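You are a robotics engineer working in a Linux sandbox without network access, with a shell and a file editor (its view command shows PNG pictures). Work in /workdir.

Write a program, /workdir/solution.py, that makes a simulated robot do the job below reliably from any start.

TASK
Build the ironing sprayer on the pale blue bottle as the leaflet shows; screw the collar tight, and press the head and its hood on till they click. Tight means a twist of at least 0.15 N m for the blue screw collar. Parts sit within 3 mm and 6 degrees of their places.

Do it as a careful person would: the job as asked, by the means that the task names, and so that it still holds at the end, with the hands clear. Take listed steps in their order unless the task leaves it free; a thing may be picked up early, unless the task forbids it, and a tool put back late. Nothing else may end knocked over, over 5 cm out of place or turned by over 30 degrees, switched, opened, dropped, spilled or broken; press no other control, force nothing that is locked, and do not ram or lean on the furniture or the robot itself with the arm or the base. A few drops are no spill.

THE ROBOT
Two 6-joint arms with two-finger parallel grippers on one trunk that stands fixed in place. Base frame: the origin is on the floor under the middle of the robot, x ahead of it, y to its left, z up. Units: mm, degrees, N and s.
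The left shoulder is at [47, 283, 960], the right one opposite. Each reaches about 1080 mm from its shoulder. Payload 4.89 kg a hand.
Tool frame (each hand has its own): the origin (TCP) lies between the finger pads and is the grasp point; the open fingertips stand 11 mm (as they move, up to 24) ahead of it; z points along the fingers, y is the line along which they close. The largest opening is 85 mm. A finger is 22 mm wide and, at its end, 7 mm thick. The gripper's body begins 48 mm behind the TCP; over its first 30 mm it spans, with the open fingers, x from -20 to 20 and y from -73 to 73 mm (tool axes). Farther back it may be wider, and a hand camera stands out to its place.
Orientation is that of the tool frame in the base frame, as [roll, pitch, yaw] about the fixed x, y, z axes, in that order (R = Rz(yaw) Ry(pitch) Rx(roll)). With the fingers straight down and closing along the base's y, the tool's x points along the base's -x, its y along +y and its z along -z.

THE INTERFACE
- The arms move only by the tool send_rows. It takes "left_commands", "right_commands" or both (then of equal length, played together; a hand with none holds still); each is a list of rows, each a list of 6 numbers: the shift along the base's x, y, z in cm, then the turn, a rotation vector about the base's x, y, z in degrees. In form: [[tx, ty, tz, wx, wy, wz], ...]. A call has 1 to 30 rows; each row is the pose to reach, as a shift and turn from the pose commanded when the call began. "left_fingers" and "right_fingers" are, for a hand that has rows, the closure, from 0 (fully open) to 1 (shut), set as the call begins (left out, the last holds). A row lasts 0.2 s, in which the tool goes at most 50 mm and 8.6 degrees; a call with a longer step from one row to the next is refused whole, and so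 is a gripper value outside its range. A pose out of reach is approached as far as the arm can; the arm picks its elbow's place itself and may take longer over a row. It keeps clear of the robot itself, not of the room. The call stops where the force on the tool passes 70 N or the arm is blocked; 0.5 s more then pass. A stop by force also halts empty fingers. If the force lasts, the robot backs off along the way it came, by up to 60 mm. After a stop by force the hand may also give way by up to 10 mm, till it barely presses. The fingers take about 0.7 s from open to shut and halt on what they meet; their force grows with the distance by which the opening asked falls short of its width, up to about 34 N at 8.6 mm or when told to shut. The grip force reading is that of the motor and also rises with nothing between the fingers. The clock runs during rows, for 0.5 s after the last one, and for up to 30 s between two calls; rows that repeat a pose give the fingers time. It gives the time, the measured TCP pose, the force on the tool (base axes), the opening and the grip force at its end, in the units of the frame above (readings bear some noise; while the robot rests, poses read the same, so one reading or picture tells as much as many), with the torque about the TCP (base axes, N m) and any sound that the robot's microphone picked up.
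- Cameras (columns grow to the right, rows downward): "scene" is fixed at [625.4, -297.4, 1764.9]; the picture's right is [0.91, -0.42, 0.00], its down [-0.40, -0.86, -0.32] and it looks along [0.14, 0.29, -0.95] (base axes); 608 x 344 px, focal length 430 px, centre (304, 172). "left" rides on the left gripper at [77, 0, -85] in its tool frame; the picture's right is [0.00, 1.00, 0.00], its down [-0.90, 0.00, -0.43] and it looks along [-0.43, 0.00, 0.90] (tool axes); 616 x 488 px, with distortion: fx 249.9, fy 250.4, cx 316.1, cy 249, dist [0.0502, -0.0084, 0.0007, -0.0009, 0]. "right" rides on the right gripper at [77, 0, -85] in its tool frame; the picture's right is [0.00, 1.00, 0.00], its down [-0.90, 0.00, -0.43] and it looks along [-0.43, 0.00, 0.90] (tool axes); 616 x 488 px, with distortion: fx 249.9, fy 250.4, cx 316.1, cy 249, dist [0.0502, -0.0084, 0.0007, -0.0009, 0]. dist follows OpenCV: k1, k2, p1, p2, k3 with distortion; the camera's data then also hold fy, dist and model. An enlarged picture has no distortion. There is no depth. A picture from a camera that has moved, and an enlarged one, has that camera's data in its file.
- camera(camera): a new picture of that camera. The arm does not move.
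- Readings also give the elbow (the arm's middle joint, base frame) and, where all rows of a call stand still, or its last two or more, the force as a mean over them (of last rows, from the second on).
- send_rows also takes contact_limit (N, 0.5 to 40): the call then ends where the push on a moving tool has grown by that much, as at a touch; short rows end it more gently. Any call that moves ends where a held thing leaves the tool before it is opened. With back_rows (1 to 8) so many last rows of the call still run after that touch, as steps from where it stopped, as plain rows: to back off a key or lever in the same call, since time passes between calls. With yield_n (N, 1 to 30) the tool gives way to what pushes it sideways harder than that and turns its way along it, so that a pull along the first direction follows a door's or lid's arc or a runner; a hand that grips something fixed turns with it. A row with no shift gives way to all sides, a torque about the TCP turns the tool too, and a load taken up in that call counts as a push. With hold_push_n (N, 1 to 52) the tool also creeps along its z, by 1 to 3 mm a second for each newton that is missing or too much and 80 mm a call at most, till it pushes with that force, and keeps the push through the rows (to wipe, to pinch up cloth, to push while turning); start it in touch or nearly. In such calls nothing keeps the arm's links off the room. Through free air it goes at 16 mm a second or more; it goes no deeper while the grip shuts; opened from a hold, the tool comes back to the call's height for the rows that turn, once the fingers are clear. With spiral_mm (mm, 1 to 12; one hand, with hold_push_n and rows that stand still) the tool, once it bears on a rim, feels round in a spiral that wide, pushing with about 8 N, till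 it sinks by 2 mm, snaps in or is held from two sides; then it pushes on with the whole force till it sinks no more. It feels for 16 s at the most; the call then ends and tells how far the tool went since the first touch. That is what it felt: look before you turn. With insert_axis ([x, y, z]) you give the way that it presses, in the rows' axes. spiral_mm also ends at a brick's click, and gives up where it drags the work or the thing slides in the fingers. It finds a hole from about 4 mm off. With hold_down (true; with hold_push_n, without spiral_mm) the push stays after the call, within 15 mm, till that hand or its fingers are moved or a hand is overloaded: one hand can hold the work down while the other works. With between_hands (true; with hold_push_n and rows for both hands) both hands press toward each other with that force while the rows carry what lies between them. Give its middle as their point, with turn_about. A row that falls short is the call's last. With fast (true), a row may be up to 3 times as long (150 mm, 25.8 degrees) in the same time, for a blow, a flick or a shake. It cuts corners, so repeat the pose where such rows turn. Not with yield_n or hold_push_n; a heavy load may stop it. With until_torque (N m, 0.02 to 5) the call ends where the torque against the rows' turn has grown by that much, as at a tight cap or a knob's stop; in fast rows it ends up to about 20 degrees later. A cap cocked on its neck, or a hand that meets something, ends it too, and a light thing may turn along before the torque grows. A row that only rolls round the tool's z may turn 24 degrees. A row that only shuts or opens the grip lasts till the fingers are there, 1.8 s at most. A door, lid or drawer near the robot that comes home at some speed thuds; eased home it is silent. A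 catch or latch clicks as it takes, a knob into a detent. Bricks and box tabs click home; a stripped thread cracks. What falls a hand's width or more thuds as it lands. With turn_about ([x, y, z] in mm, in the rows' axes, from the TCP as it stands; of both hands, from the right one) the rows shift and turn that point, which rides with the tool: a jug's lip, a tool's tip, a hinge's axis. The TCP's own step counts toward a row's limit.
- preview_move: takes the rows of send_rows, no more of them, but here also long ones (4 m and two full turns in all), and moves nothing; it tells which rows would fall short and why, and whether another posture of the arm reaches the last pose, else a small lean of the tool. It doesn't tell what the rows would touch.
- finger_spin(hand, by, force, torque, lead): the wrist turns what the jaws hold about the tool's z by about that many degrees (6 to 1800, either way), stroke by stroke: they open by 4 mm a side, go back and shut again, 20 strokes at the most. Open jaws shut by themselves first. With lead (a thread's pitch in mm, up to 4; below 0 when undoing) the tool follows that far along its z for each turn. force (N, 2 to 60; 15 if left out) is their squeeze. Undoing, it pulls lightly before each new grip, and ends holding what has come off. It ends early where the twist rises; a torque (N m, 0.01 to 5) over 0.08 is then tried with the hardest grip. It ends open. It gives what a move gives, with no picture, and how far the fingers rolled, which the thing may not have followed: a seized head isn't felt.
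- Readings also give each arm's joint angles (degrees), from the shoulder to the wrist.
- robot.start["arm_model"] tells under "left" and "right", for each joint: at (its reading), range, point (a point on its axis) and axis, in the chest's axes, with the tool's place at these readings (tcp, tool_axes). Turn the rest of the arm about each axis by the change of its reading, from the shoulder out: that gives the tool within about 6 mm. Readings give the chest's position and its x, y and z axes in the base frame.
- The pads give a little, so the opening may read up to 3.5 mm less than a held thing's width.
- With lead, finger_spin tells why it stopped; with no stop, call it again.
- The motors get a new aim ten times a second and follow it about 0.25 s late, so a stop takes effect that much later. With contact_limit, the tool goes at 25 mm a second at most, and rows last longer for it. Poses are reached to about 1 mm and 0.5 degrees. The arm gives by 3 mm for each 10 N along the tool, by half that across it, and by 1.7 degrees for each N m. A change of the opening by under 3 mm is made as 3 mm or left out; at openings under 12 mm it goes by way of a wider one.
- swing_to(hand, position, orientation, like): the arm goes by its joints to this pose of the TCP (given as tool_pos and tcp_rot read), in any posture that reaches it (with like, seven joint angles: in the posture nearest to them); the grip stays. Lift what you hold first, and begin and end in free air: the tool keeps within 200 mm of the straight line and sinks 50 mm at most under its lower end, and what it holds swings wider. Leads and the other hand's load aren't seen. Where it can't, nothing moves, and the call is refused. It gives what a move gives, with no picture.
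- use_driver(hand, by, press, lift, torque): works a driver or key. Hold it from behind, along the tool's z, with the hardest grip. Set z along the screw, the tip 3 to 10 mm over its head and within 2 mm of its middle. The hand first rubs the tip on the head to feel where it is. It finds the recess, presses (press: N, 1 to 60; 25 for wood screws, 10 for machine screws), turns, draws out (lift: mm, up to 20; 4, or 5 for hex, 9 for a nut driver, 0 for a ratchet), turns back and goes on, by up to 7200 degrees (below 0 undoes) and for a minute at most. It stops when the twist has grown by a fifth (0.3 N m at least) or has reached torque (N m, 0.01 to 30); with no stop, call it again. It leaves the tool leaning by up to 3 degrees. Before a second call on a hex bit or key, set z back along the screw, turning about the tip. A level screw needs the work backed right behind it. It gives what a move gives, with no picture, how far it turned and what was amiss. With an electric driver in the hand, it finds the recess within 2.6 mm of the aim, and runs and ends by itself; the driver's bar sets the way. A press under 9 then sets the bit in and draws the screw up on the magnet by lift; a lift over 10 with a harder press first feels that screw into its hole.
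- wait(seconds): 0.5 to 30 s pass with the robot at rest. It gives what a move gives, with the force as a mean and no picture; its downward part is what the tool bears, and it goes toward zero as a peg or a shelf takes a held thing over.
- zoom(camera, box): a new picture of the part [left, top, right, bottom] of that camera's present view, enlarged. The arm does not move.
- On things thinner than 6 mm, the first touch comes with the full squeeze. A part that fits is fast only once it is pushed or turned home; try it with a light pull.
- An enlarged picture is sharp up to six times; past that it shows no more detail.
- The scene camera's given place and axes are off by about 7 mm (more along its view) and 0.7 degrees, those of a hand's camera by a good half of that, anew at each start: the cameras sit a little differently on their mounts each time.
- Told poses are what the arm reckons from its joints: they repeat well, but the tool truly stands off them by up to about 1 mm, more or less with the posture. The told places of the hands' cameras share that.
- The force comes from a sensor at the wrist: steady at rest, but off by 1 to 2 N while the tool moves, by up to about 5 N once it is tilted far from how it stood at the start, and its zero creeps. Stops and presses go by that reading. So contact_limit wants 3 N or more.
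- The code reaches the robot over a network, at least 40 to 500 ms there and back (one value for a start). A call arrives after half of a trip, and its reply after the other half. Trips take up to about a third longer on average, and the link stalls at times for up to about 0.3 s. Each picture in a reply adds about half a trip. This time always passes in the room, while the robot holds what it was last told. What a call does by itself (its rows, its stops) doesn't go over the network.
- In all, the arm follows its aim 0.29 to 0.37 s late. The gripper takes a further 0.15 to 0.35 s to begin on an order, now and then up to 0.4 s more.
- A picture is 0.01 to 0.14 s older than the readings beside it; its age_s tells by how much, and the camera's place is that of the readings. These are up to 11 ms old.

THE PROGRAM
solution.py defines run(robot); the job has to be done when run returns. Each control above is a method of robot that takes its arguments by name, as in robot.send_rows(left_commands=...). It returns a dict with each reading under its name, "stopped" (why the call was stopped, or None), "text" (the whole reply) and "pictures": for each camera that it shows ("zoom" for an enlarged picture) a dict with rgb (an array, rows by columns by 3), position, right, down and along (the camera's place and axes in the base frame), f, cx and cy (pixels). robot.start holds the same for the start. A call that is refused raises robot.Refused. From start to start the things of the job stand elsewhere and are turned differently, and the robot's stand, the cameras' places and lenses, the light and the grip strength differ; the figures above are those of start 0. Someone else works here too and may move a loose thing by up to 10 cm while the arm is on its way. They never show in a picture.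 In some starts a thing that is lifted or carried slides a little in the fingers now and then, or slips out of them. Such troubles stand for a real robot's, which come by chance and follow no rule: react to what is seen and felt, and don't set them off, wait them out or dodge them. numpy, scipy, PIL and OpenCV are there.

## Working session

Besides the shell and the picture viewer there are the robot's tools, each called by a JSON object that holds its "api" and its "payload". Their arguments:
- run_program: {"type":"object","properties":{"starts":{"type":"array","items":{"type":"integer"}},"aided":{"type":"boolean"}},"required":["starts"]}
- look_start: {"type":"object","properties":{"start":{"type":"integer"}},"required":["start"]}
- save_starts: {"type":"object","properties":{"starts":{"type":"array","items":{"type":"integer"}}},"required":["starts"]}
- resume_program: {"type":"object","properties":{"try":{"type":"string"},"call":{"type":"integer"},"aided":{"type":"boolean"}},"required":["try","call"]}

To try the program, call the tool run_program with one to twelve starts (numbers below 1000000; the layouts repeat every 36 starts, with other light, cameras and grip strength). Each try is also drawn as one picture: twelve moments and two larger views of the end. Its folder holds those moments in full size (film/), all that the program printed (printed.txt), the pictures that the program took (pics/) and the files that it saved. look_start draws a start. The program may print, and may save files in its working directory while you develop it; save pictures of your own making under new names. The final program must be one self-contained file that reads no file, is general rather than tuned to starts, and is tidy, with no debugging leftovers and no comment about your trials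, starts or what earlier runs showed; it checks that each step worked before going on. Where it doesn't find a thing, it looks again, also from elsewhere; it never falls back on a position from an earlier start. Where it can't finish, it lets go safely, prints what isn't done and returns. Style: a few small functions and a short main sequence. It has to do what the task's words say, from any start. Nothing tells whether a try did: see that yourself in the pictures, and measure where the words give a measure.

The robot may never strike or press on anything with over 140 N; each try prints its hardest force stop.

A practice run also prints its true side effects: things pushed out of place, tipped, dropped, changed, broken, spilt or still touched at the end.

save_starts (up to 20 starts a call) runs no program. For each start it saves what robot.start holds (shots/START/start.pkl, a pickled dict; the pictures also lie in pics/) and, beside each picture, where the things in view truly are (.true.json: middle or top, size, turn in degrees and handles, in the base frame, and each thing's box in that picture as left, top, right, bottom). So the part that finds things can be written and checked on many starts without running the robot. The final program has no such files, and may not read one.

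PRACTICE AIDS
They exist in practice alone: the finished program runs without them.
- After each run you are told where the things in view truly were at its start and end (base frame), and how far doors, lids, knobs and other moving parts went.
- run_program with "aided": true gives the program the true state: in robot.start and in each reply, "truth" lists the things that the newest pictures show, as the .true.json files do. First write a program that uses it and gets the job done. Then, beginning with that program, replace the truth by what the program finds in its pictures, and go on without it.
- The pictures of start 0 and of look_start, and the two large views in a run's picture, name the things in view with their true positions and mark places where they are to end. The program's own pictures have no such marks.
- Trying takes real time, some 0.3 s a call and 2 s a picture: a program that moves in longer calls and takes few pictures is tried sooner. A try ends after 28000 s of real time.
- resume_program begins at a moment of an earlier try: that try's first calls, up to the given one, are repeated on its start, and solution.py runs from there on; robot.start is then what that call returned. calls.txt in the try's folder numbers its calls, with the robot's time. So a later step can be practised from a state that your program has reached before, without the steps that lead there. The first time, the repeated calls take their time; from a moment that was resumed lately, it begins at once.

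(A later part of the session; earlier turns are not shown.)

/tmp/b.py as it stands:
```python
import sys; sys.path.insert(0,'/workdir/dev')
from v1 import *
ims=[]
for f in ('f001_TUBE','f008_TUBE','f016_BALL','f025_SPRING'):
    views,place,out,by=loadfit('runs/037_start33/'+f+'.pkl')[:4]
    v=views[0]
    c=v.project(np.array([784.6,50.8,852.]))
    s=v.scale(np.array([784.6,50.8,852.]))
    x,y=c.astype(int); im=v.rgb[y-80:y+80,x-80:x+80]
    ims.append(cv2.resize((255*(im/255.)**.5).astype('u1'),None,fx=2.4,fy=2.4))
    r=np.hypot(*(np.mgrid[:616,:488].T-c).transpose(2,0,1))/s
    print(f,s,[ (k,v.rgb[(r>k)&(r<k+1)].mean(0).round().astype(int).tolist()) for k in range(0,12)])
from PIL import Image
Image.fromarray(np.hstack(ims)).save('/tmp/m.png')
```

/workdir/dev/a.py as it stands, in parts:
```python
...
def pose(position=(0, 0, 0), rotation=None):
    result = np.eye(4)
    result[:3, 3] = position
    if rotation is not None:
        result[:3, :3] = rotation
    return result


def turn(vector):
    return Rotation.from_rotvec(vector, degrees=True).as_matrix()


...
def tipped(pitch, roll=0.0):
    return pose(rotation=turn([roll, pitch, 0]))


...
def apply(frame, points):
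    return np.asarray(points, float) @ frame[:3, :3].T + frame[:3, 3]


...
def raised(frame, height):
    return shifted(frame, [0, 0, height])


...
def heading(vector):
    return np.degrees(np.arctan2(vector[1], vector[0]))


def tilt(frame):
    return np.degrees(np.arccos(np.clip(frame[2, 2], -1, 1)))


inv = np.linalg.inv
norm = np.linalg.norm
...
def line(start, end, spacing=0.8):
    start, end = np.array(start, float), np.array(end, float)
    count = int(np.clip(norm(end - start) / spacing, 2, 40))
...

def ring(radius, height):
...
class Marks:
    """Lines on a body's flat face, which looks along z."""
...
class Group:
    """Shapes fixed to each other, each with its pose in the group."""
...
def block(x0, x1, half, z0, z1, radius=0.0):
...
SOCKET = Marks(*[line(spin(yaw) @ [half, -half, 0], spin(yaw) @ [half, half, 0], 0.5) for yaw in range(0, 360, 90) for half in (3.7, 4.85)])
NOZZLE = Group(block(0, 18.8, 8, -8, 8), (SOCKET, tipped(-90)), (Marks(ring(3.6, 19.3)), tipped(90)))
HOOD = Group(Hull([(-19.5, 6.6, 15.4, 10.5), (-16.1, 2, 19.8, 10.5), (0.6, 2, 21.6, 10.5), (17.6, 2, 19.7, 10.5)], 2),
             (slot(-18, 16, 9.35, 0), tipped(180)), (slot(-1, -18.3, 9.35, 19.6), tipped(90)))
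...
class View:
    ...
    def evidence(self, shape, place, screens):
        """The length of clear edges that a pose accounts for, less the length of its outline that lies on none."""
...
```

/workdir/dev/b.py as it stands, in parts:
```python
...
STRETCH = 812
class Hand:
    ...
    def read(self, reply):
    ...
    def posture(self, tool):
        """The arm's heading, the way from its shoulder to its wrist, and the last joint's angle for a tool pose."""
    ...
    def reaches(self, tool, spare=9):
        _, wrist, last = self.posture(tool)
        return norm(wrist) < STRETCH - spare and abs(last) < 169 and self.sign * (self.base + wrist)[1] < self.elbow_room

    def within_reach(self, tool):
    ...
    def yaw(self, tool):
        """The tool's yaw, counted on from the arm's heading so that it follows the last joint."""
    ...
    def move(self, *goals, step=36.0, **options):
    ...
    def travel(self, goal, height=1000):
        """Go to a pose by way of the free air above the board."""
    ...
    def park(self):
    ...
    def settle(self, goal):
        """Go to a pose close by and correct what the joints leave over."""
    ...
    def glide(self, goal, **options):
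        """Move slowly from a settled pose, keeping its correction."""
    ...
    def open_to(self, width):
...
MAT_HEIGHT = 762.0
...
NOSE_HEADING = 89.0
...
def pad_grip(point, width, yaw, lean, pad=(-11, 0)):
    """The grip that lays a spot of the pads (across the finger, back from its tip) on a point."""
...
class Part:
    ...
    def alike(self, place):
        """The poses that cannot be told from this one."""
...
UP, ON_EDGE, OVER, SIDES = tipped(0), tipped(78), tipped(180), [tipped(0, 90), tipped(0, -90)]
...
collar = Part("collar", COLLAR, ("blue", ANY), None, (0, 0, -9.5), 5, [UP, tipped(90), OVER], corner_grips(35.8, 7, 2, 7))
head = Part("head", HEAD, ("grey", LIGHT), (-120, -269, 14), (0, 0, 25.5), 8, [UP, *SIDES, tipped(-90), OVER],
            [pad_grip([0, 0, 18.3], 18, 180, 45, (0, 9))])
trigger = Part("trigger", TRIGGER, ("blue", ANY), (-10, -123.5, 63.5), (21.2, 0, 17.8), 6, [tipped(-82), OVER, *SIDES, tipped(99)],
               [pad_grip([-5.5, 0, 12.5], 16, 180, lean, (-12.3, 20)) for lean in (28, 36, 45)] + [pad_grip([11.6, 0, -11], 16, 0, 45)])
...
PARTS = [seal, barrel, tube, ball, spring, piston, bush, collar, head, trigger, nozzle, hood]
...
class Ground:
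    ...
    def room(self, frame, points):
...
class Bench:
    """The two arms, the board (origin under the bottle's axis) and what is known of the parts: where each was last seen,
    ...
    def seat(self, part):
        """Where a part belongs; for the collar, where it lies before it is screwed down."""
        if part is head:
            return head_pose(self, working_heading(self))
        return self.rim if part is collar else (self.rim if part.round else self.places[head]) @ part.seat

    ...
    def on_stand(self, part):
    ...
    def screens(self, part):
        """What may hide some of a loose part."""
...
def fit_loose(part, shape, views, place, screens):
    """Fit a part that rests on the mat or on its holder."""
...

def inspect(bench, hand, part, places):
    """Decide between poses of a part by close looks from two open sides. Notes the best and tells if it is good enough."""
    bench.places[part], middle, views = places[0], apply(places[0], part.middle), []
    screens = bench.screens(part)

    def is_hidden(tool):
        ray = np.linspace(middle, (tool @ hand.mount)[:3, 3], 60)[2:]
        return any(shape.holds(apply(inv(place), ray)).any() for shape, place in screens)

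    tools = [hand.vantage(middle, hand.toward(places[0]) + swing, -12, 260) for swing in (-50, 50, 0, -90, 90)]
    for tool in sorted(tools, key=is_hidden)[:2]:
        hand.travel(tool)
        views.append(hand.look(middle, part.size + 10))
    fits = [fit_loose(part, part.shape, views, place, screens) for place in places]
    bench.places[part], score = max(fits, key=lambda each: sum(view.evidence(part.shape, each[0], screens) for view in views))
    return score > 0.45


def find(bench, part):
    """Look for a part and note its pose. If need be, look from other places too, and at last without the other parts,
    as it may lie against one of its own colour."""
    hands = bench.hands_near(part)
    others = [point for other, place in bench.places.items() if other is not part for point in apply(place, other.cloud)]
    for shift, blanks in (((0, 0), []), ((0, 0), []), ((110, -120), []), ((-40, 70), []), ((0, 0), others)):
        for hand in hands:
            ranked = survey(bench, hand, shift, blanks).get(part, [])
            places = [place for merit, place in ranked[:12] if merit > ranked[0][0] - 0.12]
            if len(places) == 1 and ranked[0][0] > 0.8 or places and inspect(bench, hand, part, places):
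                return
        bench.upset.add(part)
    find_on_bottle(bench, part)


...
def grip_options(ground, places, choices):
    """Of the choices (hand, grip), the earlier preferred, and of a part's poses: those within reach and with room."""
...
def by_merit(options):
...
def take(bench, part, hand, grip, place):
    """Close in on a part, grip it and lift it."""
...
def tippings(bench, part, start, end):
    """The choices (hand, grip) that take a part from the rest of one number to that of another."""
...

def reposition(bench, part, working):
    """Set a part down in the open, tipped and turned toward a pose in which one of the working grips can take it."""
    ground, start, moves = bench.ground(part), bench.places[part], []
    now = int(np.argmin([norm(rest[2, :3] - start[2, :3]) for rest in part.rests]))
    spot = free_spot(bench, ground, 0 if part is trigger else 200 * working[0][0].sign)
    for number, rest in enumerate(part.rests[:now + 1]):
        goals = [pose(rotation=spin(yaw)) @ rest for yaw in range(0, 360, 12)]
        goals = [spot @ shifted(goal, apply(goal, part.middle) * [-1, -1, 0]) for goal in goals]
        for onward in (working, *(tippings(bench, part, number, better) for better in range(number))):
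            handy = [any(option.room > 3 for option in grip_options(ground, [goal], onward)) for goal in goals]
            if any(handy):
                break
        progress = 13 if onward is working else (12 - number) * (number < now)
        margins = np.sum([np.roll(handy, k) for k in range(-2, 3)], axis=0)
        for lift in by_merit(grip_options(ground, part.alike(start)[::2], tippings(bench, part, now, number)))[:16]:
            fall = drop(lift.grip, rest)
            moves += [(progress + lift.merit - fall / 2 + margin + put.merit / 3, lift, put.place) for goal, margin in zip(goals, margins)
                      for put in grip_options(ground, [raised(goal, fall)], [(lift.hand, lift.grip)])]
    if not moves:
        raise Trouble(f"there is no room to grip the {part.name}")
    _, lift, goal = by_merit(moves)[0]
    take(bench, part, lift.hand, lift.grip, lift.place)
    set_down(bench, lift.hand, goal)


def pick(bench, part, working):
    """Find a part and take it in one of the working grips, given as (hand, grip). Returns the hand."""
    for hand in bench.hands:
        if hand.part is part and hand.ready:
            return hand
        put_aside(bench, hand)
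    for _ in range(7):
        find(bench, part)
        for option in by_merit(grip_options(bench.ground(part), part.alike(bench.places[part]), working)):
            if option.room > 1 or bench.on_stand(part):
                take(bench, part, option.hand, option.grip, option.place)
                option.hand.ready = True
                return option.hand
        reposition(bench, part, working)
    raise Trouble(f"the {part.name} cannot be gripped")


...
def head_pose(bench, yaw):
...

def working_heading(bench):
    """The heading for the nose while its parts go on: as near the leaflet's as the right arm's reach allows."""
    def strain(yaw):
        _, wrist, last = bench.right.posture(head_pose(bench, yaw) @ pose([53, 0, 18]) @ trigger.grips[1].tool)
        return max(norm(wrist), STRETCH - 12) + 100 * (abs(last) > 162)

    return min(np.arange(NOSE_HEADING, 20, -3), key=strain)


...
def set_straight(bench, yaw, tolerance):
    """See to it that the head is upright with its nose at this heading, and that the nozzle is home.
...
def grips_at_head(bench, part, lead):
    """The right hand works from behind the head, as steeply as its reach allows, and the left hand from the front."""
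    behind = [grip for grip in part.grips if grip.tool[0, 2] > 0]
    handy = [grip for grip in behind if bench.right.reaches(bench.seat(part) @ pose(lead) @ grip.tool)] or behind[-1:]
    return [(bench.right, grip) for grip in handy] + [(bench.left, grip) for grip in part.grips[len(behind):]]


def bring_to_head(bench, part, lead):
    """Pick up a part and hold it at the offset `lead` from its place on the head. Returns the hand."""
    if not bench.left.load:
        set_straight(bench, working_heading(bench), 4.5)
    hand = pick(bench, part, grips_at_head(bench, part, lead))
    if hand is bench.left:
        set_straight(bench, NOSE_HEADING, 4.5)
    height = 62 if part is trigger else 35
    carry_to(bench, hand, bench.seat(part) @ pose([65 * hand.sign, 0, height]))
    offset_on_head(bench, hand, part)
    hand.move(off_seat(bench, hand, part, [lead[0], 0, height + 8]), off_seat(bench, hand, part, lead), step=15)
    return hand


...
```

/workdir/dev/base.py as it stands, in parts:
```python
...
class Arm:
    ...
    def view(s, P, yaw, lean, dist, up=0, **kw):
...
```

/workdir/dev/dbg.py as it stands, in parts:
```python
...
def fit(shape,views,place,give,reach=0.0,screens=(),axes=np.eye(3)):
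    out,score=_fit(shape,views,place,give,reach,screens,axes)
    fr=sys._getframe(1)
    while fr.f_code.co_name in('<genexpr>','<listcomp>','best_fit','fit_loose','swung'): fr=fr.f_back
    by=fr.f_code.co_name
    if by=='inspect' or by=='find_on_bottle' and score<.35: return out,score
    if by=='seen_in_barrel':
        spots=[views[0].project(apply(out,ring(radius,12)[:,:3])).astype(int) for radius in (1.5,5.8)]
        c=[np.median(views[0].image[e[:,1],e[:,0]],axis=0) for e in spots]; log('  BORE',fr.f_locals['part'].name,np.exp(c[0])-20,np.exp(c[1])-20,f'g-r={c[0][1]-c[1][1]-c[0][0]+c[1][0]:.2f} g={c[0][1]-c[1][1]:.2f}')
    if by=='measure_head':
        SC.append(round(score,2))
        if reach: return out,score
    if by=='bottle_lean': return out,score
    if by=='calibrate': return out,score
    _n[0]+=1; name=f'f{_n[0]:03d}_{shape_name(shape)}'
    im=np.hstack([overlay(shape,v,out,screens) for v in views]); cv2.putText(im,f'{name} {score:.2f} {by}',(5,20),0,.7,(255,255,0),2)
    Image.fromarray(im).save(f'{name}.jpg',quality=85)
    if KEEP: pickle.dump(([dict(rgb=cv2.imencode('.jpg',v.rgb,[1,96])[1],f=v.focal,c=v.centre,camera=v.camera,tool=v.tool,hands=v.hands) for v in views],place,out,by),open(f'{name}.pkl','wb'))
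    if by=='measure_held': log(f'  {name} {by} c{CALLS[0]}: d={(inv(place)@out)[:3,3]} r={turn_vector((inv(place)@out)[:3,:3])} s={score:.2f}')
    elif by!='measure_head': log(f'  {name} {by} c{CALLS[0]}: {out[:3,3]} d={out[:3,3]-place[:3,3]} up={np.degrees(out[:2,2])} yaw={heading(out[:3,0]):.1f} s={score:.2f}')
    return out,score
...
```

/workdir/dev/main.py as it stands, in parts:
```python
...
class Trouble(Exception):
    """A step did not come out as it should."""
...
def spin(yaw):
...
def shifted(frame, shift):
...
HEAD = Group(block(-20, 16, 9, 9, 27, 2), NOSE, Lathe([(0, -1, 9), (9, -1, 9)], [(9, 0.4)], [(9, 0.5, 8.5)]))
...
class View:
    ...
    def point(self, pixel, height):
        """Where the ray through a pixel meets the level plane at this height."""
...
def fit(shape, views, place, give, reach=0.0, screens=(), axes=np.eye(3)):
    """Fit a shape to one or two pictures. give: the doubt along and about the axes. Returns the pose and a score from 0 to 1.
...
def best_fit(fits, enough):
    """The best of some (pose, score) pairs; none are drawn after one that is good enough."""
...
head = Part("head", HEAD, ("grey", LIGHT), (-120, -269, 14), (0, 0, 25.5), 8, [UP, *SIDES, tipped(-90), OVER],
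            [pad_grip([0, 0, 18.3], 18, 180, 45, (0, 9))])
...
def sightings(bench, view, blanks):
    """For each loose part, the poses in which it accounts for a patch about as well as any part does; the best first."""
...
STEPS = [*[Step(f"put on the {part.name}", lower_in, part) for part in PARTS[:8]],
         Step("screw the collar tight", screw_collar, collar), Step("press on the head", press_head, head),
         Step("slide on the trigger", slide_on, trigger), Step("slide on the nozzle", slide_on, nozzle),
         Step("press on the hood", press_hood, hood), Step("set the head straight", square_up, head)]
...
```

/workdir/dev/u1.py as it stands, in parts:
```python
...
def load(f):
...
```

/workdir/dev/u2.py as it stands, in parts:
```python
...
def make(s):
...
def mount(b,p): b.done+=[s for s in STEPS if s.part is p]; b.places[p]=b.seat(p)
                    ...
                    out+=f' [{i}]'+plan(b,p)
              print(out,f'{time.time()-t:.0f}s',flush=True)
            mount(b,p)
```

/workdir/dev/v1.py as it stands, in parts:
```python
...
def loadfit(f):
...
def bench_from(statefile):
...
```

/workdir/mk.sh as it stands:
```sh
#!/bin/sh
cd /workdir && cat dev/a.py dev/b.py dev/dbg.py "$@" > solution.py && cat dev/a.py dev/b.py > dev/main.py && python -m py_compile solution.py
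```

```bash
cd /workdir; python - <<'E'
import re
a=open('dev/a.py').read()
a=a.replace("""NOZZLE = Group(block(0, 18.8, 8, -8, 8), (SOCKET, tipped(-90)), (Marks(ring(3.6, 19.3)), tipped(90)))
""","""SEAMS = [(Marks(line([16.6, -7.5, 8], [16.6, 7.5, 8], 0.5)), tipped(0, roll)) for roll in range(0, 360, 90)]
NOZZLE = Group(block(0, 18.8, 8, -8, 8), (SOCKET, tipped(-90)), (Marks(ring(3.6, 19.3)), tipped(90)), *SEAMS)
""")
open('dev/a.py','w').write(a)
b=open('dev/b.py').read()
def rep(old,new):
    global b
    assert b.count(old)==1,(b.count(old),old)
    b=b.replace(old,new)
rep("""        _, wrist, last = self.posture(tool)
        return norm(wrist) < STRETCH - spare and abs(last) < 169 and self.sign * (self.base + wrist)[1] < self.elbow_room
""","""        \"\"\"Whether the arm gets there with its forearm clear of the board and of the furniture beside it.\"\"\"
        _, wrist, last = self.posture(tool)
        _, y, z = self.base + wrist
        return norm(wrist) < STRETCH - spare and abs(last) < 169 and self.sign * y < self.elbow_room and z > MAT_HEIGHT + 85
""")
rep("8, [UP, *SIDES, tipped(-90), OVER],\n            [pad_grip([0, 0, 18.3]","8, [UP, tipped(-35), *SIDES, tipped(-90), OVER],\n            [pad_grip([0, 0, 18.3]")
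rep("return head_pose(self, working_heading(self))","return head_pose(self, working_heading(self, self.right))")
rep('''def working_heading(bench):
    """The heading for the nose while its parts go on: as near the leaflet's as the right arm's reach allows."""
    def strain(yaw):
        _, wrist, last = bench.right.posture(head_pose(bench, yaw) @ pose([53, 0, 18]) @ trigger.grips[1].tool)
        return max(norm(wrist), STRETCH - 12) + 100 * (abs(last) > 162)

    return min(np.arange(NOSE_HEADING, 20, -3), key=strain)
''','''def working_heading(bench, hand):
    """The heading for the nose while a hand puts parts on it: as near the leaflet's as the arm's reach allows."""
    grip = trigger.grips[-1 if hand is bench.left else 1]

    def strain(yaw):
        _, wrist, last = hand.posture(head_pose(bench, yaw) @ pose([53, 0, 18]) @ grip.tool)
        return max(norm(wrist), STRETCH - 12) + 100 * (abs(last) > 162)

    return min(NOSE_HEADING + hand.sign * np.arange(0, 69, 3), key=strain)
''')
rep('''def pick(bench, part, working):
    """Find a part and take it in one of the working grips, given as (hand, grip). Returns the hand."""
    for hand in bench.hands:
        if hand.part is part and hand.ready:
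            return hand
''','''def pick(bench, part, working, prepare=lambda hand: None):
    """Find a part and take it in one of the working grips, given as (hand, grip). Returns the hand.
    As soon as that is chosen, prepare is called with it."""
    for hand in bench.hands:
        if hand.part is part and hand.ready:
            prepare(hand)
            return hand
''')
rep('''            if option.room > 1 or bench.on_stand(part):
                take(''','''            if option.room > 1 or bench.on_stand(part):
                prepare(option.hand)
                take(''')
rep('''    behind = [grip for grip in part.grips if grip.tool[0, 2] > 0]
    handy = [grip for grip in behind if bench.right.reaches(bench.seat(part) @ pose(lead) @ grip.tool)] or behind[-1:]
''','''    behind, start = [grip for grip in part.grips if grip.tool[0, 2] > 0], bench.seat(head) @ part.seat @ pose(lead)
    handy = [grip for grip in behind if bench.right.reaches(start @ grip.tool)] or behind[-1:]
''')
rep('''    if not bench.left.load:
        set_straight(bench, working_heading(bench), 4.5)
    hand = pick(bench, part, grips_at_head(bench, part, lead))
    if hand is bench.left:
        set_straight(bench, NOSE_HEADING, 4.5)
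''','''    hand = pick(bench, part, grips_at_head(bench, part, lead), lambda hand: set_straight(bench, working_heading(bench, hand), 4.5))
''')
rep('''def inspect(bench, hand, part, places):''','''def leanings(bench, part, place):
    """Poses near this one in which the part could lean on something."""
    middle = pose(apply(place, part.middle))
    axes = [axis for axis in place[:3, :2 if part.round else 3].T if abs(axis[2]) < 0.5]
    poses = [middle @ pose(rotation=turn(angle * axis)) @ inv(middle) @ place for axis in axes for angle in (-30, -15, 15, 30)]
    return [raised(each, bench.board[2, 3] - apply(each, part.cloud)[:, 2].min()) for each in poses]


def inspect(bench, hand, part, places):''')
rep('''    fits = [fit_loose(part, part.shape, views, place, screens) for place in places]
    bench.places[part], score = max(fits, key=lambda each: sum(view.evidence(part.shape, each[0], screens) for view in views))
    return score > 0.45
''','''    bench.places[part], score = most_evident(part, views, places, screens)
    if score < 0.6:
        place, better = most_evident(part, views, [each for place in places[:3] for each in leanings(bench, part, place)], screens)
        if better > 0.65:
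            bench.places[part], score = place, better
    return score > 0.45
''')
rep('''def leanings(bench''','''def most_evident(part, views, places, screens):
    fits = [fit_loose(part, part.shape, views, place, screens) for place in places]
    return max(fits, key=lambda each: sum(view.evidence(part.shape, each[0], screens) for view in views))


def leanings(bench''')
rep('''            if len(places) == 1 and ranked[0][0] > 0.8 or places and inspect(bench, hand, part, places):
''','''            plain = len(places) == 1 and ranked[0][0] > 0.8 and part not in bench.upset
            if plain or places and inspect(bench, hand, part, places):
''')
open('dev/b.py','w').write(b)
E
sed -i "s/while fr.f_code.co_name in('<genexpr>','<listcomp>','best_fit','fit_loose','swung')/while fr.f_code.co_name in('<genexpr>','<listcomp>','best_fit','fit_loose','swung','most_evident')/" dev/dbg.py
./mk.sh; cat > dev/v9.py <<'E'
exec(open('dev/v1.py').read())
b=Bench(Fake)
for B in [(x,y) for x in (785,835,885,935) for y in (0,50,100,150) if (x,y) not in((935,100),(935,150))]:
    b.board=pose([*B,762]); b.left.elbow_room=B[1]+490; yl=working_heading(b,b.left); yr=working_heading(b,b.right)
    r=[]
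    for off in ([0,0,0],[32,0,0],[32,0,70],[65,0,62]):
        t=head_pose(b,yl)@trigger.seat@pose(off)@trigger.grips[-1].tool; _,w,last=b.left.posture(t); r.append(f'{norm(w):.0f}/{last:.0f}/{(b.left.base+w)[1]-B[1]:.0f}')
    def ok(y0,y1,front=41.8,back=-20):
        start,goal=head_pose(b,y0),head_pose(b,y1)@tipped(-1.5)
        for lean, hand, side in product((-30, 30, -40, 40, -50, 50), b.hands, (-90, 90)):
            grip = pad_grip([(back + front) / 2, 0, 18], front - back, side, lean, (0, 6))
            tools = [raised(place, lift) @ grip.tool for place in (start, goal) for lift in (30, 0)]
            if all(map(hand.reaches, tools)) and abs(hand.yaw(tools[1]) - hand.yaw(tools[3])) < 120: return hand.side[0]+str(lean)
        return 'NO'
    print(B,'L',yl,'R',yr,*r,'R>L',ok(yr,yl),'L>R',ok(yl,yr),'LL',ok(yl,yl),'RR',ok(yr,yr),'fin',ok(yr,89,45.6,-25.5))
# leaning fallback on the head case
b=bench_from(sorted(glob.glob('runs/051_start87/state*'))[-1])
for f in sorted(glob.glob('runs/051_start87/f05[4-8]_inspect.pkl')):
    views,places,_,name,_=loadfit(f); t=time.time()
    q,s=most_evident(head,views,[e for p in places[:3] for e in leanings(b,head,p)],[]); print(name,q[:3,3],tilt(q),heading(q[:3,0]),round(s,2),round(time.time()-t),'s')
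E
python dev/v9.py
```

```text
(785, 0) L 89.0 R 89.0 662/97/357 656/93/385 675/93/385 668/89/413 R>L l-30 L>R l-30 LL l-30 RR l-30 fin l-30
(785, 50) L 89.0 R 89.0 652/91/350 647/88/378 668/88/378 663/84/406 R>L l-30 L>R l-30 LL l-30 RR l-30 fin l-30
(785, 100) L 89.0 R 89.0 645/86/344 643/82/371 664/82/371 661/78/399 R>L l-30 L>R l-30 LL l-30 RR l-30 fin l-30
(785, 150) L 89.0 R 89.0 641/80/336 642/76/363 664/76/363 664/73/391 R>L l-30 L>R l-30 LL l-30 RR l-30 fin l-30
(835, 0) L 89.0 R 89.0 710/96/356 704/93/384 722/93/384 715/89/413 R>L l-30 L>R l-30 LL l-30 RR l-30 fin l-30
(835, 50) L 89.0 R 89.0 700/91/350 696/88/378 715/88/378 710/84/407 R>L l-30 L>R l-30 LL l-30 RR l-30 fin l-30
(835, 100) L 89.0 R 89.0 693/86/344 692/82/371 711/82/371 709/79/400 R>L l-30 L>R l-30 LL l-30 RR l-30 fin l-30
(835, 150) L 89.0 R 62.0 690/81/337 691/77/364 711/77/364 711/74/392 R>L l-30 L>R l-30 LL l-30 RR l-30 fin l-30
(885, 0) L 89.0 R 89.0 758/96/356 752/93/384 770/93/384 763/89/413 R>L l-30 L>R l-30 LL l-30 RR l-30 fin l-30
(885, 50) L 89.0 R 71.0 749/91/350 745/88/378 763/88/378 758/84/407 R>L l-30 L>R l-30 LL l-30 RR l-30 fin l-30
(885, 100) L 89.0 R 47.0 742/86/344 741/83/372 759/83/372 757/80/400 R>L l-30 L>R l-30 LL l-30 RR l-30 fin l-30
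(885, 150) L 89.0 R 47.0 739/81/337 740/78/365 759/78/365 758/75/394 R>L l-30 L>R l-30 LL l-30 RR l-30 fin l-30
(935, 0) L 92.0 R 38.0 795/100/355 788/97/384 804/97/384 796/94/413 R>L l-30 L>R l-30 LL l-30 RR l-30 fin l-30
(935, 50) L 89.0 R 41.0 797/91/350 794/88/378 811/88/378 806/85/407 R>L l-30 L>R l-30 LL l-30 RR l-30 fin l-30
head [ 805.7 -205.9  767.2] 30.879881611207733 58.18907601187674 0.4 36 s
head [ 805.6  -206.17  767.45] 30.254366329853195 58.807032759472044 0.51 36 s
head [ 807.26 -206.09  766.79] 31.795734779201048 61.179031174470396 0.67 37 s
head [ 805.14 -205.99  767.57] 30.354441695766138 57.45363125653191 0.41 37 s
head [ 807.94 -206.7   766.43] 30.699839225616415 59.97948537434638 0.53 36 s
```

```bash
cd /workdir; cat > dev/v10.py <<'E'
exec(open('dev/v1.py').read())
b=bench_from(sorted(glob.glob('runs/051_start87/state*'))[-1])
for f in sorted(glob.glob('runs/051_start87/f05[4-8]_inspect.pkl')):
    views,places,_,name,_=loadfit(f); t=time.time()
    def go(p): return fit(HEAD,views,p,[3,3,2,6,6,6],6)
    q,s=best_fit((go(e) for p in places[:3] for e in leanings(b,head,p)),.7); print(name,q[:3,3],round(tilt(q),1),round(heading(q[:3,0])),round(s,2),round(time.time()-t),'s',end=' -> ')
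    q,s=go(q); print(q[:3,3],round(tilt(q),1),round(heading(q[:3,0])),round(s,2),apply(q,head.cloud)[:,2].min().round(1))
print(head.rests[1][:3,3])
b.upset.add(head); b.done=STEPS[:9]
import u1
for k in (14,16,18,20):
    v,board=u1.load(f'runs/051_start87/survey{k}.pkl'); r=sightings(b,v,[])[head]
    print([(round(m,2),round(tilt(p)),round(heading(p[:3,0]))) for m,p in r[:6]])
places=[p for m,p in r[:12] if m>r[0][0]-.12]
q,s=most_evident(head,views,places,[]); print(q[:3,3],tilt(q),s)
E
python dev/v10.py
```

```text
head [ 806.4  -209.65  765.04] 18.6 49 0.37 7 s -> [ 806.96 -208.91  765.1 ] 21.1 50 0.39 762.3
head [ 788.23 -205.18  781.15] 89.4 59 0.43 8 s -> [ 786.81 -206.    782.52] 91.5 61 0.6 765.0
head [ 804.73 -205.49  767.68] 31.1 59 0.57 8 s -> [ 804.55 -204.71  767.29] 33.7 62 0.95 762.7
head [ 789.45 -204.72  780.47] 89.4 56 0.39 9 s -> [ 787.76 -204.97  781.25] 87.9 60 0.44 764.9
head [ 805.82 -210.33  765.36] 17.9 48 0.36 7 s -> [ 807.01 -208.89  765.  ] 20.6 50 0.37 762.3
[0.  0.  5.1]
[(0.8, 35, 64), (0.77, 90, 48), (0.75, 0, 48), (0.75, 180, 52), (0.73, 90, 48)]
[(0.79, 35, 64), (0.77, 90, 56), (0.76, 0, 48), (0.74, 180, 52), (0.72, 90, 48)]
[(0.79, 35, 64), (0.75, 90, 56), (0.74, 180, 52), (0.73, 0, 56), (0.71, 90, 48), (0.67, 90, -136)]
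[(0.79, 35, 64), (0.76, 90, 56), (0.72, 0, 48), (0.72, 180, 52), (0.69, 90, 48)]
[ 808.6 -206.1  766.8] 33.21845850329723 0.7484974265098572
```

```bash
cd /workdir; python - <<'E'
b=open('dev/b.py').read()
def rep(old,new):
    global b
    assert b.count(old)==1,(b.count(old),old)
    b=b.replace(old,new)
rep("tipped(-35)","tipped(-34)")
i=b.index('def most_evident'); j=b.index('def inspect(')
b=b[:i]+'''def fit_leaning(bench, part, views, places):
    """Fit a part that leans on something, from poses tipped away from these."""
    def refit(place):
        return fit(part.shape, views, place, [3, 3, 2, 6, 6, 6], 6, bench.screens(part))

    def tipped_off(place, vector):
        place = pose(apply(place, part.middle), turn(vector) @ place[:3, :3]) @ pose(-part.middle)
        return raised(place, bench.board[2, 3] - apply(place, part.cloud)[:, 2].min())

    starts = [tipped_off(place, angle * axis) for angle in (-25, 25, -12, 12) for place in places
              for axis in place[:3, :2 if part.round else 3].T if abs(axis[2]) < 0.5]
    return best_fit((refit(refit(start)[0]) for start in starts), 0.8)


'''+b[j:]
rep('''    bench.places[part], score = most_evident(part, views, places, screens)
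    if score < 0.6:
        place, better = most_evident(part, views, [each for place in places[:3] for each in leanings(bench, part, place)], screens)
        if better > 0.65:
            bench.places[part], score = place, better
    return score > 0.45
''','''    fits = [fit_loose(part, part.shape, views, place, screens) for place in places]
    place, score = max(fits, key=lambda each: sum(view.evidence(part.shape, each[0], screens) for view in views))
    if score < 0.6 and part is not ball and (leaning := fit_leaning(bench, part, views, places[:3]))[1] > 0.65:
        place, score = leaning
    bench.places[part] = place
    return score > 0.45
''')
open('dev/b.py','w').write(b)
E
sed -i "s/'swung','most_evident')/'swung','refit','fit_leaning')/" dev/dbg.py; ./mk.sh; nproc
for s in 0 12 8 22; do (python dev/u2.py ger,ead,zle,ood $s > /tmp/u2_$s.txt 2>&1 &) ; done; sleep 150; cat /tmp/u2_*.txt
```

```text
2
0 head: [0]Rpw18l0r8@0>R0w18l45r8 [0]Rpw18l0r8@0>R0w18l45r8 [1]Rpw18l8r8@0>R0w18l45r8 [1]Rpw56l8r8@1>Rpw18l0r8@0>R0w18l45r8 [2]Rpw61l56r8@0>R0w18l45r8 [2]Rpw62l46r3d1@0>R0w18l45r8 [3]Rpw61l35r8@0>R0w18l45r8 [3]Rpw36l46r3d9@0>R0w18l45r3 [4]Rpw26l46r8@3>Rpw61l56r8@0>R0w18l45r3 [4]Rpw18l0r8@1>Rpw18l8r8@0>R0w18l45r8 [5]Rpw18l35r8@4>Rpw18l0r8@1>Rpw18l8r8@0>R0w18l45r8 [5]Rpw18l20r8d7@4>Rpw18l0r8@1>Rpw18l8r8@0>R0w18l45r8 133s
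12 head: [0]Rpw62l0r8@0>R0w18l45r8 [0]Rpw18l0r8@0>R0w18l45r8 [1]Rpw18l8r8@0>R0w18l45r8 [1]Lpw56l8r8@1>Rpw18l35r8@0>R0w18l45r8 [2]Rpw61l35r8@0>R0w18l45r8 [2]Rpw61l46r5@0>R0w18l45r8 [3]Rpw61l0r8@3>Lpw61l35r8@0>R0w18l45r8 [3]Rpw61l0r8@3>Lpw61l35r8@0>R0w18l45r8 [4]Rpw18l35r8@0>R0w18l45r8 [4]Rpw7l0r8@1>Rpw18l8r8@0>R0w18l45r8 [5]Rpw62l46r8@2>Rpw61l35r8@0>R0w18l45r8 [5]Rpw18l35r8d2@3>Lpw61l35r8@0>R0w18l45r8 136s
22 head: [0]Rpw62l0r8@0>R0w18l45r8 [0]Rpw18l0r8@0>R0w18l45r8 [1]Rpw18l8r8@0>R0w18l45r8 [1]Lpw56l8r8@1>Rpw18l0r8@0>R0w18l45r8 [2]Rpw61l35r8@0>R0w18l45r8 [2]Rpw61l46r5@0>R0w18l45r8 [3]Rpw61l0r8@3>Rpw61l35r8d9@0>R0w18l45r8 [3]Rpw60l46r8@0>R0w18l45r8 [4]Rpw7l35r8@0>R0w18l45r8 [4]Rpw26l46r8@3>Rpw60l46r8@0>R0w18l45r8 [5]Rpw18l35r8@4>Rpw18l35r8@0>R0w18l45r8 [5]Rpw18l35r8@4>Rpw18l35r8@0>R0w18l45r8 141s
8 head: [0]Rpw62l0r8@0>R0w18l45r8 [0]Rpw18l0r8@0>R0w18l45r8 [1]Rpw18l8r8@0>R0w18l45r8 [1]Lpw56l8r8@1>Rpw18l35r8@0>R0w18l45r8 [2]Rpw61l35r8@0>R0w18l45r8 [2]Rpw61l46r5@0>R0w18l45r8 [3]Rpw61l0r8@3>Rpw62l20r8d6@0>Rpw18l0r8@0>R0w18l45r8 [3]Rpw62l8r8@3>Rpw62l20r8d6@0>Rpw18l0r8@0>R0w18l45r8 [4]Rpw18l0r8@1>Rpw18l8r8@0>R0w18l45r8 [4]Rpw7l0r8@1>Rpw18l8r8@0>R0w18l45r8 [5]Rpw62l46r8@2>Rpw61l35r8@0>R0w18l45r8 [5]Rpw18l35r8d2@3>Rpw62l20r8d6@0>Rpw18l0r8@0>R0w18l45r8 127s
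```

```bash
cd /workdir; while pgrep -f dev/u2.py >/dev/null; do sleep 5; done; cat /tmp/u2_*.txt | grep -v ' head:'
```

```text
0 trigger: [0]Rpw15l0r8@0>L3w16l37r8 [0]Rpw55l20r8@0>L3w16l37r8 [1]Rpw13l56r8d3@0>L3w16l37r8 [1]Rpw17l8r8@1>Rpw15l46r8d3@0>L3w16l37r8 [2]Rpw9l35r8@1>Lpw15l56r8@0>L3w16l37r8 [2]Rpw53l8r8@2>Lpw9l35r8@1>Lpw15l56r8@0>L3w16l37r8 [3]FAIL[4,57]y-87 [3]Rpw53l20r5@3>Lpw53l56r8d6@0>L3w16l37r8 [4]Rpw55l0r5@4>Lpw15l20r8@1>Lpw15l35r8d5@0>L3w16l37r8 [4]Rpw14l20r8@1>Lpw15l46r8d3@0>L3w16l37r8 87s
0 nozzle: [0]R0w16l45r8 [0]Rpw18l0r8@0>R0w16l45r8 [1]FAIL[60,-14]y-53 [1]Rpw15l56r8@0>R0w16l45r8 [2]Rpw15l0r3@2>Rpw15l46r8d1@0>R0w16l45r8 [2]Rsw20l0r8@2>Rpw15l46r8d1@0>R0w16l45r8 70s
0 hood: [0]Rpw41l8r8@0>R0w25l45r8 [0]R0w25l45r8 [1]Rpw23l0r8@1>Rpw41l35r8@0>R0w25l45r8 [1]Rpw41l35r8@0>R0w25l45r8 [2]Rpw41l35r8@0>R0w25l45r8 [2]Rpw41l56r5@0>R0w25l45r8 [3]Rpw25l0r8@3>R0w25l45r8 [3]Rpw23l0r8@3>R0w25l45r8 [4]Rpw23l35r8@1>Rpw41l35r8@0>R0w25l45r8 [4]Rpw25l35r8@0>R0w25l45r8 [5]Rpw41l20r5@5>Rpw25l20r8@3>R0w25l45r8 [5]Rpw41l35r8@2>Rpw41l35r8@0>R0w25l45r8 104s
12 trigger: [0]FAIL[26,-112]y89 [0]Rpw15l0r8@0>L3w16l37r8 [1]Rpw17l8r5@1>Lpw15l46r8d3@0>L3w16l37r8 [1]Rpw13l56r8d3@0>L3w16l37r8 [2]FAIL[43,-84]y-178 [2]Rpw9l35r8@1>Lpw15l46r8d3@0>L3w16l37r8 [3]Rsw36l20r8@3>Lpw9l35r8@1>Lpw15l46r8d3@0>L3w16l37r8 [3]FAIL[4,57]y-87 [4]Lpw55l0r5@4>Lpw15l20r8@1>Lpw15l46r8d3@0>L3w16l37r8 [4]Rpw15l8r5@4>Lpw15l20r8@1>Lpw15l46r8d3@0>L3w16l37r8 78s
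12 nozzle: [0]Rpw18l20r5@0>R1w16l52r8 [0]Rpw15l8r8@0>R1w16l52r8 [1]Rpw15l46r5d9@0>R1w16l52r8 [1]Rsw20l46r8@1>Rpw15l46r8d1@0>R1w16l52r8 [2]FAIL[60,-14]y-53 [2]Lpw15l56r8@0>R1w16l52r8 57s
12 hood: [0]R0w25l45r8 [0]R0w25l45r8 [1]Rpw41l46r8@0>R0w25l45r8 [1]Rpw41l35r8@0>R0w25l45r5 [2]Rpw41l35r8@0>R0w25l45r8 [2]Rpw41l35r8@0>R0w25l45r8 [3]Rpw25l0r8@3>R0w25l45r8 [3]Rpw23l0r8@3>R0w25l45r8 [4]Lpw25l35r8@0>R0w25l45r8 [4]Rpw25l56r5@4>Rpw25l35r8@0>R0w25l45r8 [5]Rpw41l35r8@2>Rpw41l35r8@0>R0w25l45r8 [5]Rpw25l20r8@4>Rpw25l35r8@0>R0w25l45r8 99s
22 trigger: [0]Rpw15l0r8@0>L3w16l37r8 [0]Rpw13l0r8@0>L3w16l37r8 [1]Rpw13l56r8d3@0>L3w16l37r8 [1]Lpw17l0r8@1>Lpw15l56r8@0>L3w16l37r8 [2]Rpw9l35r8@1>Lpw15l46r8d3@0>L3w16l37r8 [2]Lpw53l8r8@2>Lpw53l56r5d6@0>L3w16l37r8 [3]FAIL[4,57]y-87 [3]Rpw53l20r5@3>Lpw53l56r8d6@0>L3w16l37r8 [4]Rpw55l0r5@4>Lpw13l20r8d4@1>Lpw15l46r8d3@0>L3w16l37r8 [4]Rpw14l20r8@1>Lpw13l56r8d3@0>L3w16l37r8 92s
22 nozzle: [0]R0w16l45r8 [0]Rpw18l0r8@0>R0w16l45r8 [1]FAIL[60,-14]y-53 [1]Lpw15l56r8@0>R0w16l45r8 [2]Rpw15l0r3@2>Rpw15l56r8@0>R0w16l45r8 [2]Rsw20l0r8@2>Rpw15l46r8d1@0>R0w16l45r8 94s
22 hood: [0]Rpw25l8r8@0>R0w25l45r5 [0]Rpw41l0r8@0>R0w25l45r8 [1]Rpw41l46r8@0>R0w25l45r8 [1]Rpw41l35r8@0>R0w25l45r5 [2]Rpw41l35r3@0>R0w25l45r5 [2]Rpw41l46r8@0>R0w25l45r8 [3]R0w25l45r8 [3]Rpw25l0r8@3>R0w25l45r8 [4]Rpw25l20r5@4>Rpw25l35r8@0>R0w25l45r8 [4]Lpw25l35r8@0>R0w25l45r8 [5]Rpw25l20r8@3>R0w25l45r8 [5]Rpw25l20r8@4>Rpw25l35r8@0>R0w25l45r8 86s
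8 trigger: [0]FAIL[26,-112]y89 [0]Rpw15l0r8@0>L3w16l37r8 [1]Rpw17l8r5@1>Rpw15l46r8d3@0>L3w16l37r8 [1]Rpw13l56r8d3@0>L3w16l37r8 [2]FAIL[43,-84]y-178 [2]Rpw9l35r8@1>Lpw15l56r8@0>L3w16l37r8 [3]Rsw51l20r1@3>Lpw9l46r8@1>Lpw15l46r8d3@0>L3w16l37r8 [3]FAIL[4,57]y-87 [4]FAIL[3,-95]y-133 [4]Rpw15l8r5@4>Lpw15l20r8@1>Rpw15l46r8d3@0>L3w16l37r8 56s
8 nozzle: [0]Rpw18l20r5@0>R0w16l45r8 [0]Rpw15l8r8@0>R0w16l45r8 [1]Rpw15l46r5d9@0>R0w16l45r8 [1]Rsw20l46r8@1>Rpw15l56r8@0>R0w16l45r8 [2]FAIL[60,-14]y-53 [2]Rpw15l56r8@0>R0w16l45r8 47s
8 hood: [0]R0w25l45r8 [0]R0w25l45r8 [1]Rpw41l35r8@0>R0w25l45r8 [1]Rpw41l35r8@0>R0w25l45r8 [2]Rpw41l35r8@0>R0w25l45r8 [2]Rpw41l35r8@0>R0w25l45r8 [3]Rpw25l0r8@3>R0w25l45r8 [3]Rpw23l20r8@3>R0w25l45r8 [4]Lpw25l35r8@0>R0w25l45r8 [4]Rpw25l56r8@4>Rpw25l35r8@0>R0w25l45r8 [5]Rpw41l35r8@2>Rpw41l35r8@0>R0w25l45r8 [5]Rpw25l20r8@4>Rpw25l35r8@0>R0w25l45r8 90s
```

```bash
cd /workdir; python - <<'E'
b=open('dev/b.py').read()
def rep(old,new):
    global b
    assert b.count(old)==1,(b.count(old),old)
    b=b.replace(old,new)
rep('''def reposition(bench, part, working):''','''def slide_ways(bench, part):
    """Ways to slide a part over the mat under a shut fingertip: (merit, hand, tool pose, shift)."""
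    ground, place = bench.ground(part), bench.places[part]
    cloud = apply(place, part.cloud)
    top = max(cloud, key=lambda point: 3 * point[2] - norm((point - cloud.mean(axis=0))[:2]) ** 2 / 4)
    choices = [(hand, pad_grip(top, 0, yaw, lean, (-11 * np.sign(lean), 0)))
               for lean in (20, -20, 35, -35, 46, -46, 56) for yaw in range(0, 360, 20) for hand in bench.hands]
    touches = by_merit(grip_options(ground, [pose()], choices))
    for yaw, length in product(range(80, 281, 20), (75, 50, 30)):
        path = [pose(each) for each in np.linspace(0, length * spin(yaw)[:, 0], 9)[1:]]
        if all(ground.room(raised(step @ place, 3), part.cloud) for step in path) and apply(inv(bench.board) @ path[-1], top)[0] > -170:
            for touch in touches:
                if all(any(grip_options(ground, [step], [(touch.hand, touch.grip)])) for step in path):
                    yield touch.merit + length / 8 - abs(yaw - 180) / 20, touch.hand, touch.grip.tool, path[-1][:3, 3]
                    break


def slide_out(bench, part):
    """Draw a part that no grip gets at into the open."""
    ways = by_merit(slide_ways(bench, part))
    if not ways:
        raise Trouble(f"there is no room to grip the {part.name}")
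    _, hand, tool, shift = ways[0]
    hand.other.park()
    hand.open_to(0)
    hand.travel(raised(tool, 30))
    hand.settle(raised(tool, 12))
    if hand.glide(raised(tool, -5), contact_limit=3):
        hand.move(shifted(hand.aim, shift), step=4, contact_limit=10)
    hand.move(raised(hand.aim, 45), step=12)


def reposition(bench, part, working):''')
rep('''    if not moves:
        raise Trouble(f"there is no room to grip the {part.name}")
''','''    if not moves:
        return slide_out(bench, part)
''')
open('dev/b.py','w').write(b)
E
./mk.sh; cat > dev/u4.py <<'E'
from u2 import *
rng=np.random.default_rng(2)
def can(b,p,i):
    return any(grip_options(b.ground(p),p.alike(b.places[p])[::4],tippings(b,p,i,i)))
for s in map(int,sys.argv[2:]):
    b=make(s)
    for p in PARTS:
        home=b.places[p]; out=[]; t=time.time()
        for rep in range(24 if p.name[-3:] in sys.argv[1] else 0):
            i=rng.integers(len(p.rests)); rest=p.rests[i]
            if p is trigger: i=rng.choice([0,0,0,2,3,4]); rest=p.rests[i]
            if p in(seal,bush) and 70<tilt(rest)<85: i=0; rest=p.rests[0]
            for _ in range(100):
                c=home[:2,3]+rng.choice([0,rng.uniform(),.8,1])*(b.board-home)[:2,3]+rng.normal(0,40,2)
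                q=pose([*c,762],spin(rng.uniform(0,360)))@rest; b.places[p]=q
                if b.ground(p).room(raised(q,3),p.cloud)>=1 and not b.on_stand(p) and (c-b.board[:2,3])[0]<115: break
            if can(b,p,i): continue
            txt=f'{i}'+str((inv(b.board)@q@pose(p.middle))[:2,3].round().astype(int).tolist()).replace(' ','')
            for k in range(3):
                w=by_merit(slide_ways(b,p))
                if not w: txt+='X'; break
                b.places[p]=shifted(b.places[p],w[0][3]); txt+=f'>{w[0][1].side[0]}{heading(w[0][3]):.0f}/{norm(w[0][3]):.0f}'
                if can(b,p,i): break
            out.append(txt)
        if p.name[-3:] in sys.argv[1]: print(s,p.name,f'fail {len(out)}/{sum("X" in o for o in out)}',*out,f'{time.time()-t:.0f}s',flush=True)
        mount(b,p)
E
(python dev/u4.py ger,zle,all,ush,ing 0 8 > /tmp/u4a.txt 2>&1 &); python dev/u4.py ger,zle,all,ush,ing 12 2; sleep 10; cat /tmp/u4a.txt
```

```text
12 ball fail 5/5 0[53,-75]X 0[-10,53]X 0[-1,58]X 0[68,-5]X 0[-41,65]X 7s
12 spring fail 1/1 1[62,22]X 8s
12 bush fail 1/1 2[9,-58]X 5s
12 trigger fail 4/2 0[41,-92]>l160/30 0[89,10]>l120/75 2[74,-36]X 0[38,-124]X 10s
12 nozzle fail 4/3 2[26,-133]X 1[24,-128]X 2[66,-43]X 0[23,-158]>r-160/75 18s
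2 ball fail 6/6 0[-21,-61]X 0[50,29]X 0[-54,48]X 0[61,3]X 0[-19,55]X 0[27,-53]X 6s
2 spring fail 4/3 0[84,-2]>l120/75 1[56,-42]X 1[62,-30]X 1[13,-108]X 8s
2 bush fail 1/1 2[26,-59]X 4s
2 trigger fail 3/3 0[58,-24]X 0[52,-38]X 2[93,-15]X 6s
2 nozzle fail 1/0 1[81,12]>l100/75 8s
0 ball fail 3/3 0[-10,53]X 0[-1,58]X 0[68,-5]X 7s
0 spring fail 0/0 5s
0 bush fail 0/0 5s
0 trigger fail 0/0 10s
0 nozzle fail 0/0 14s
8 ball fail 3/3 0[77,-61]X 0[40,54]X 0[15,49]X 4s
8 spring fail 2/2 1[73,-54]X 0[54,-8]X 7s
8 bush fail 1/0 0[-18,-73]>r180/75 5s
8 trigger fail 8/7 0[54,-40]X 0[30,-124]X 0[23,-105]X 0[-1,-90]X 0[-4,-89]>l180/75 3[-13,-95]X 0[8,-71]X 0[11,-120]X 9s
8 nozzle fail 5/2 2[-12,-98]>r180/75 1[13,-62]>r180/75 1[50,-75]>r180/30 1[-17,-108]X 0[27,-141]X 14s
```

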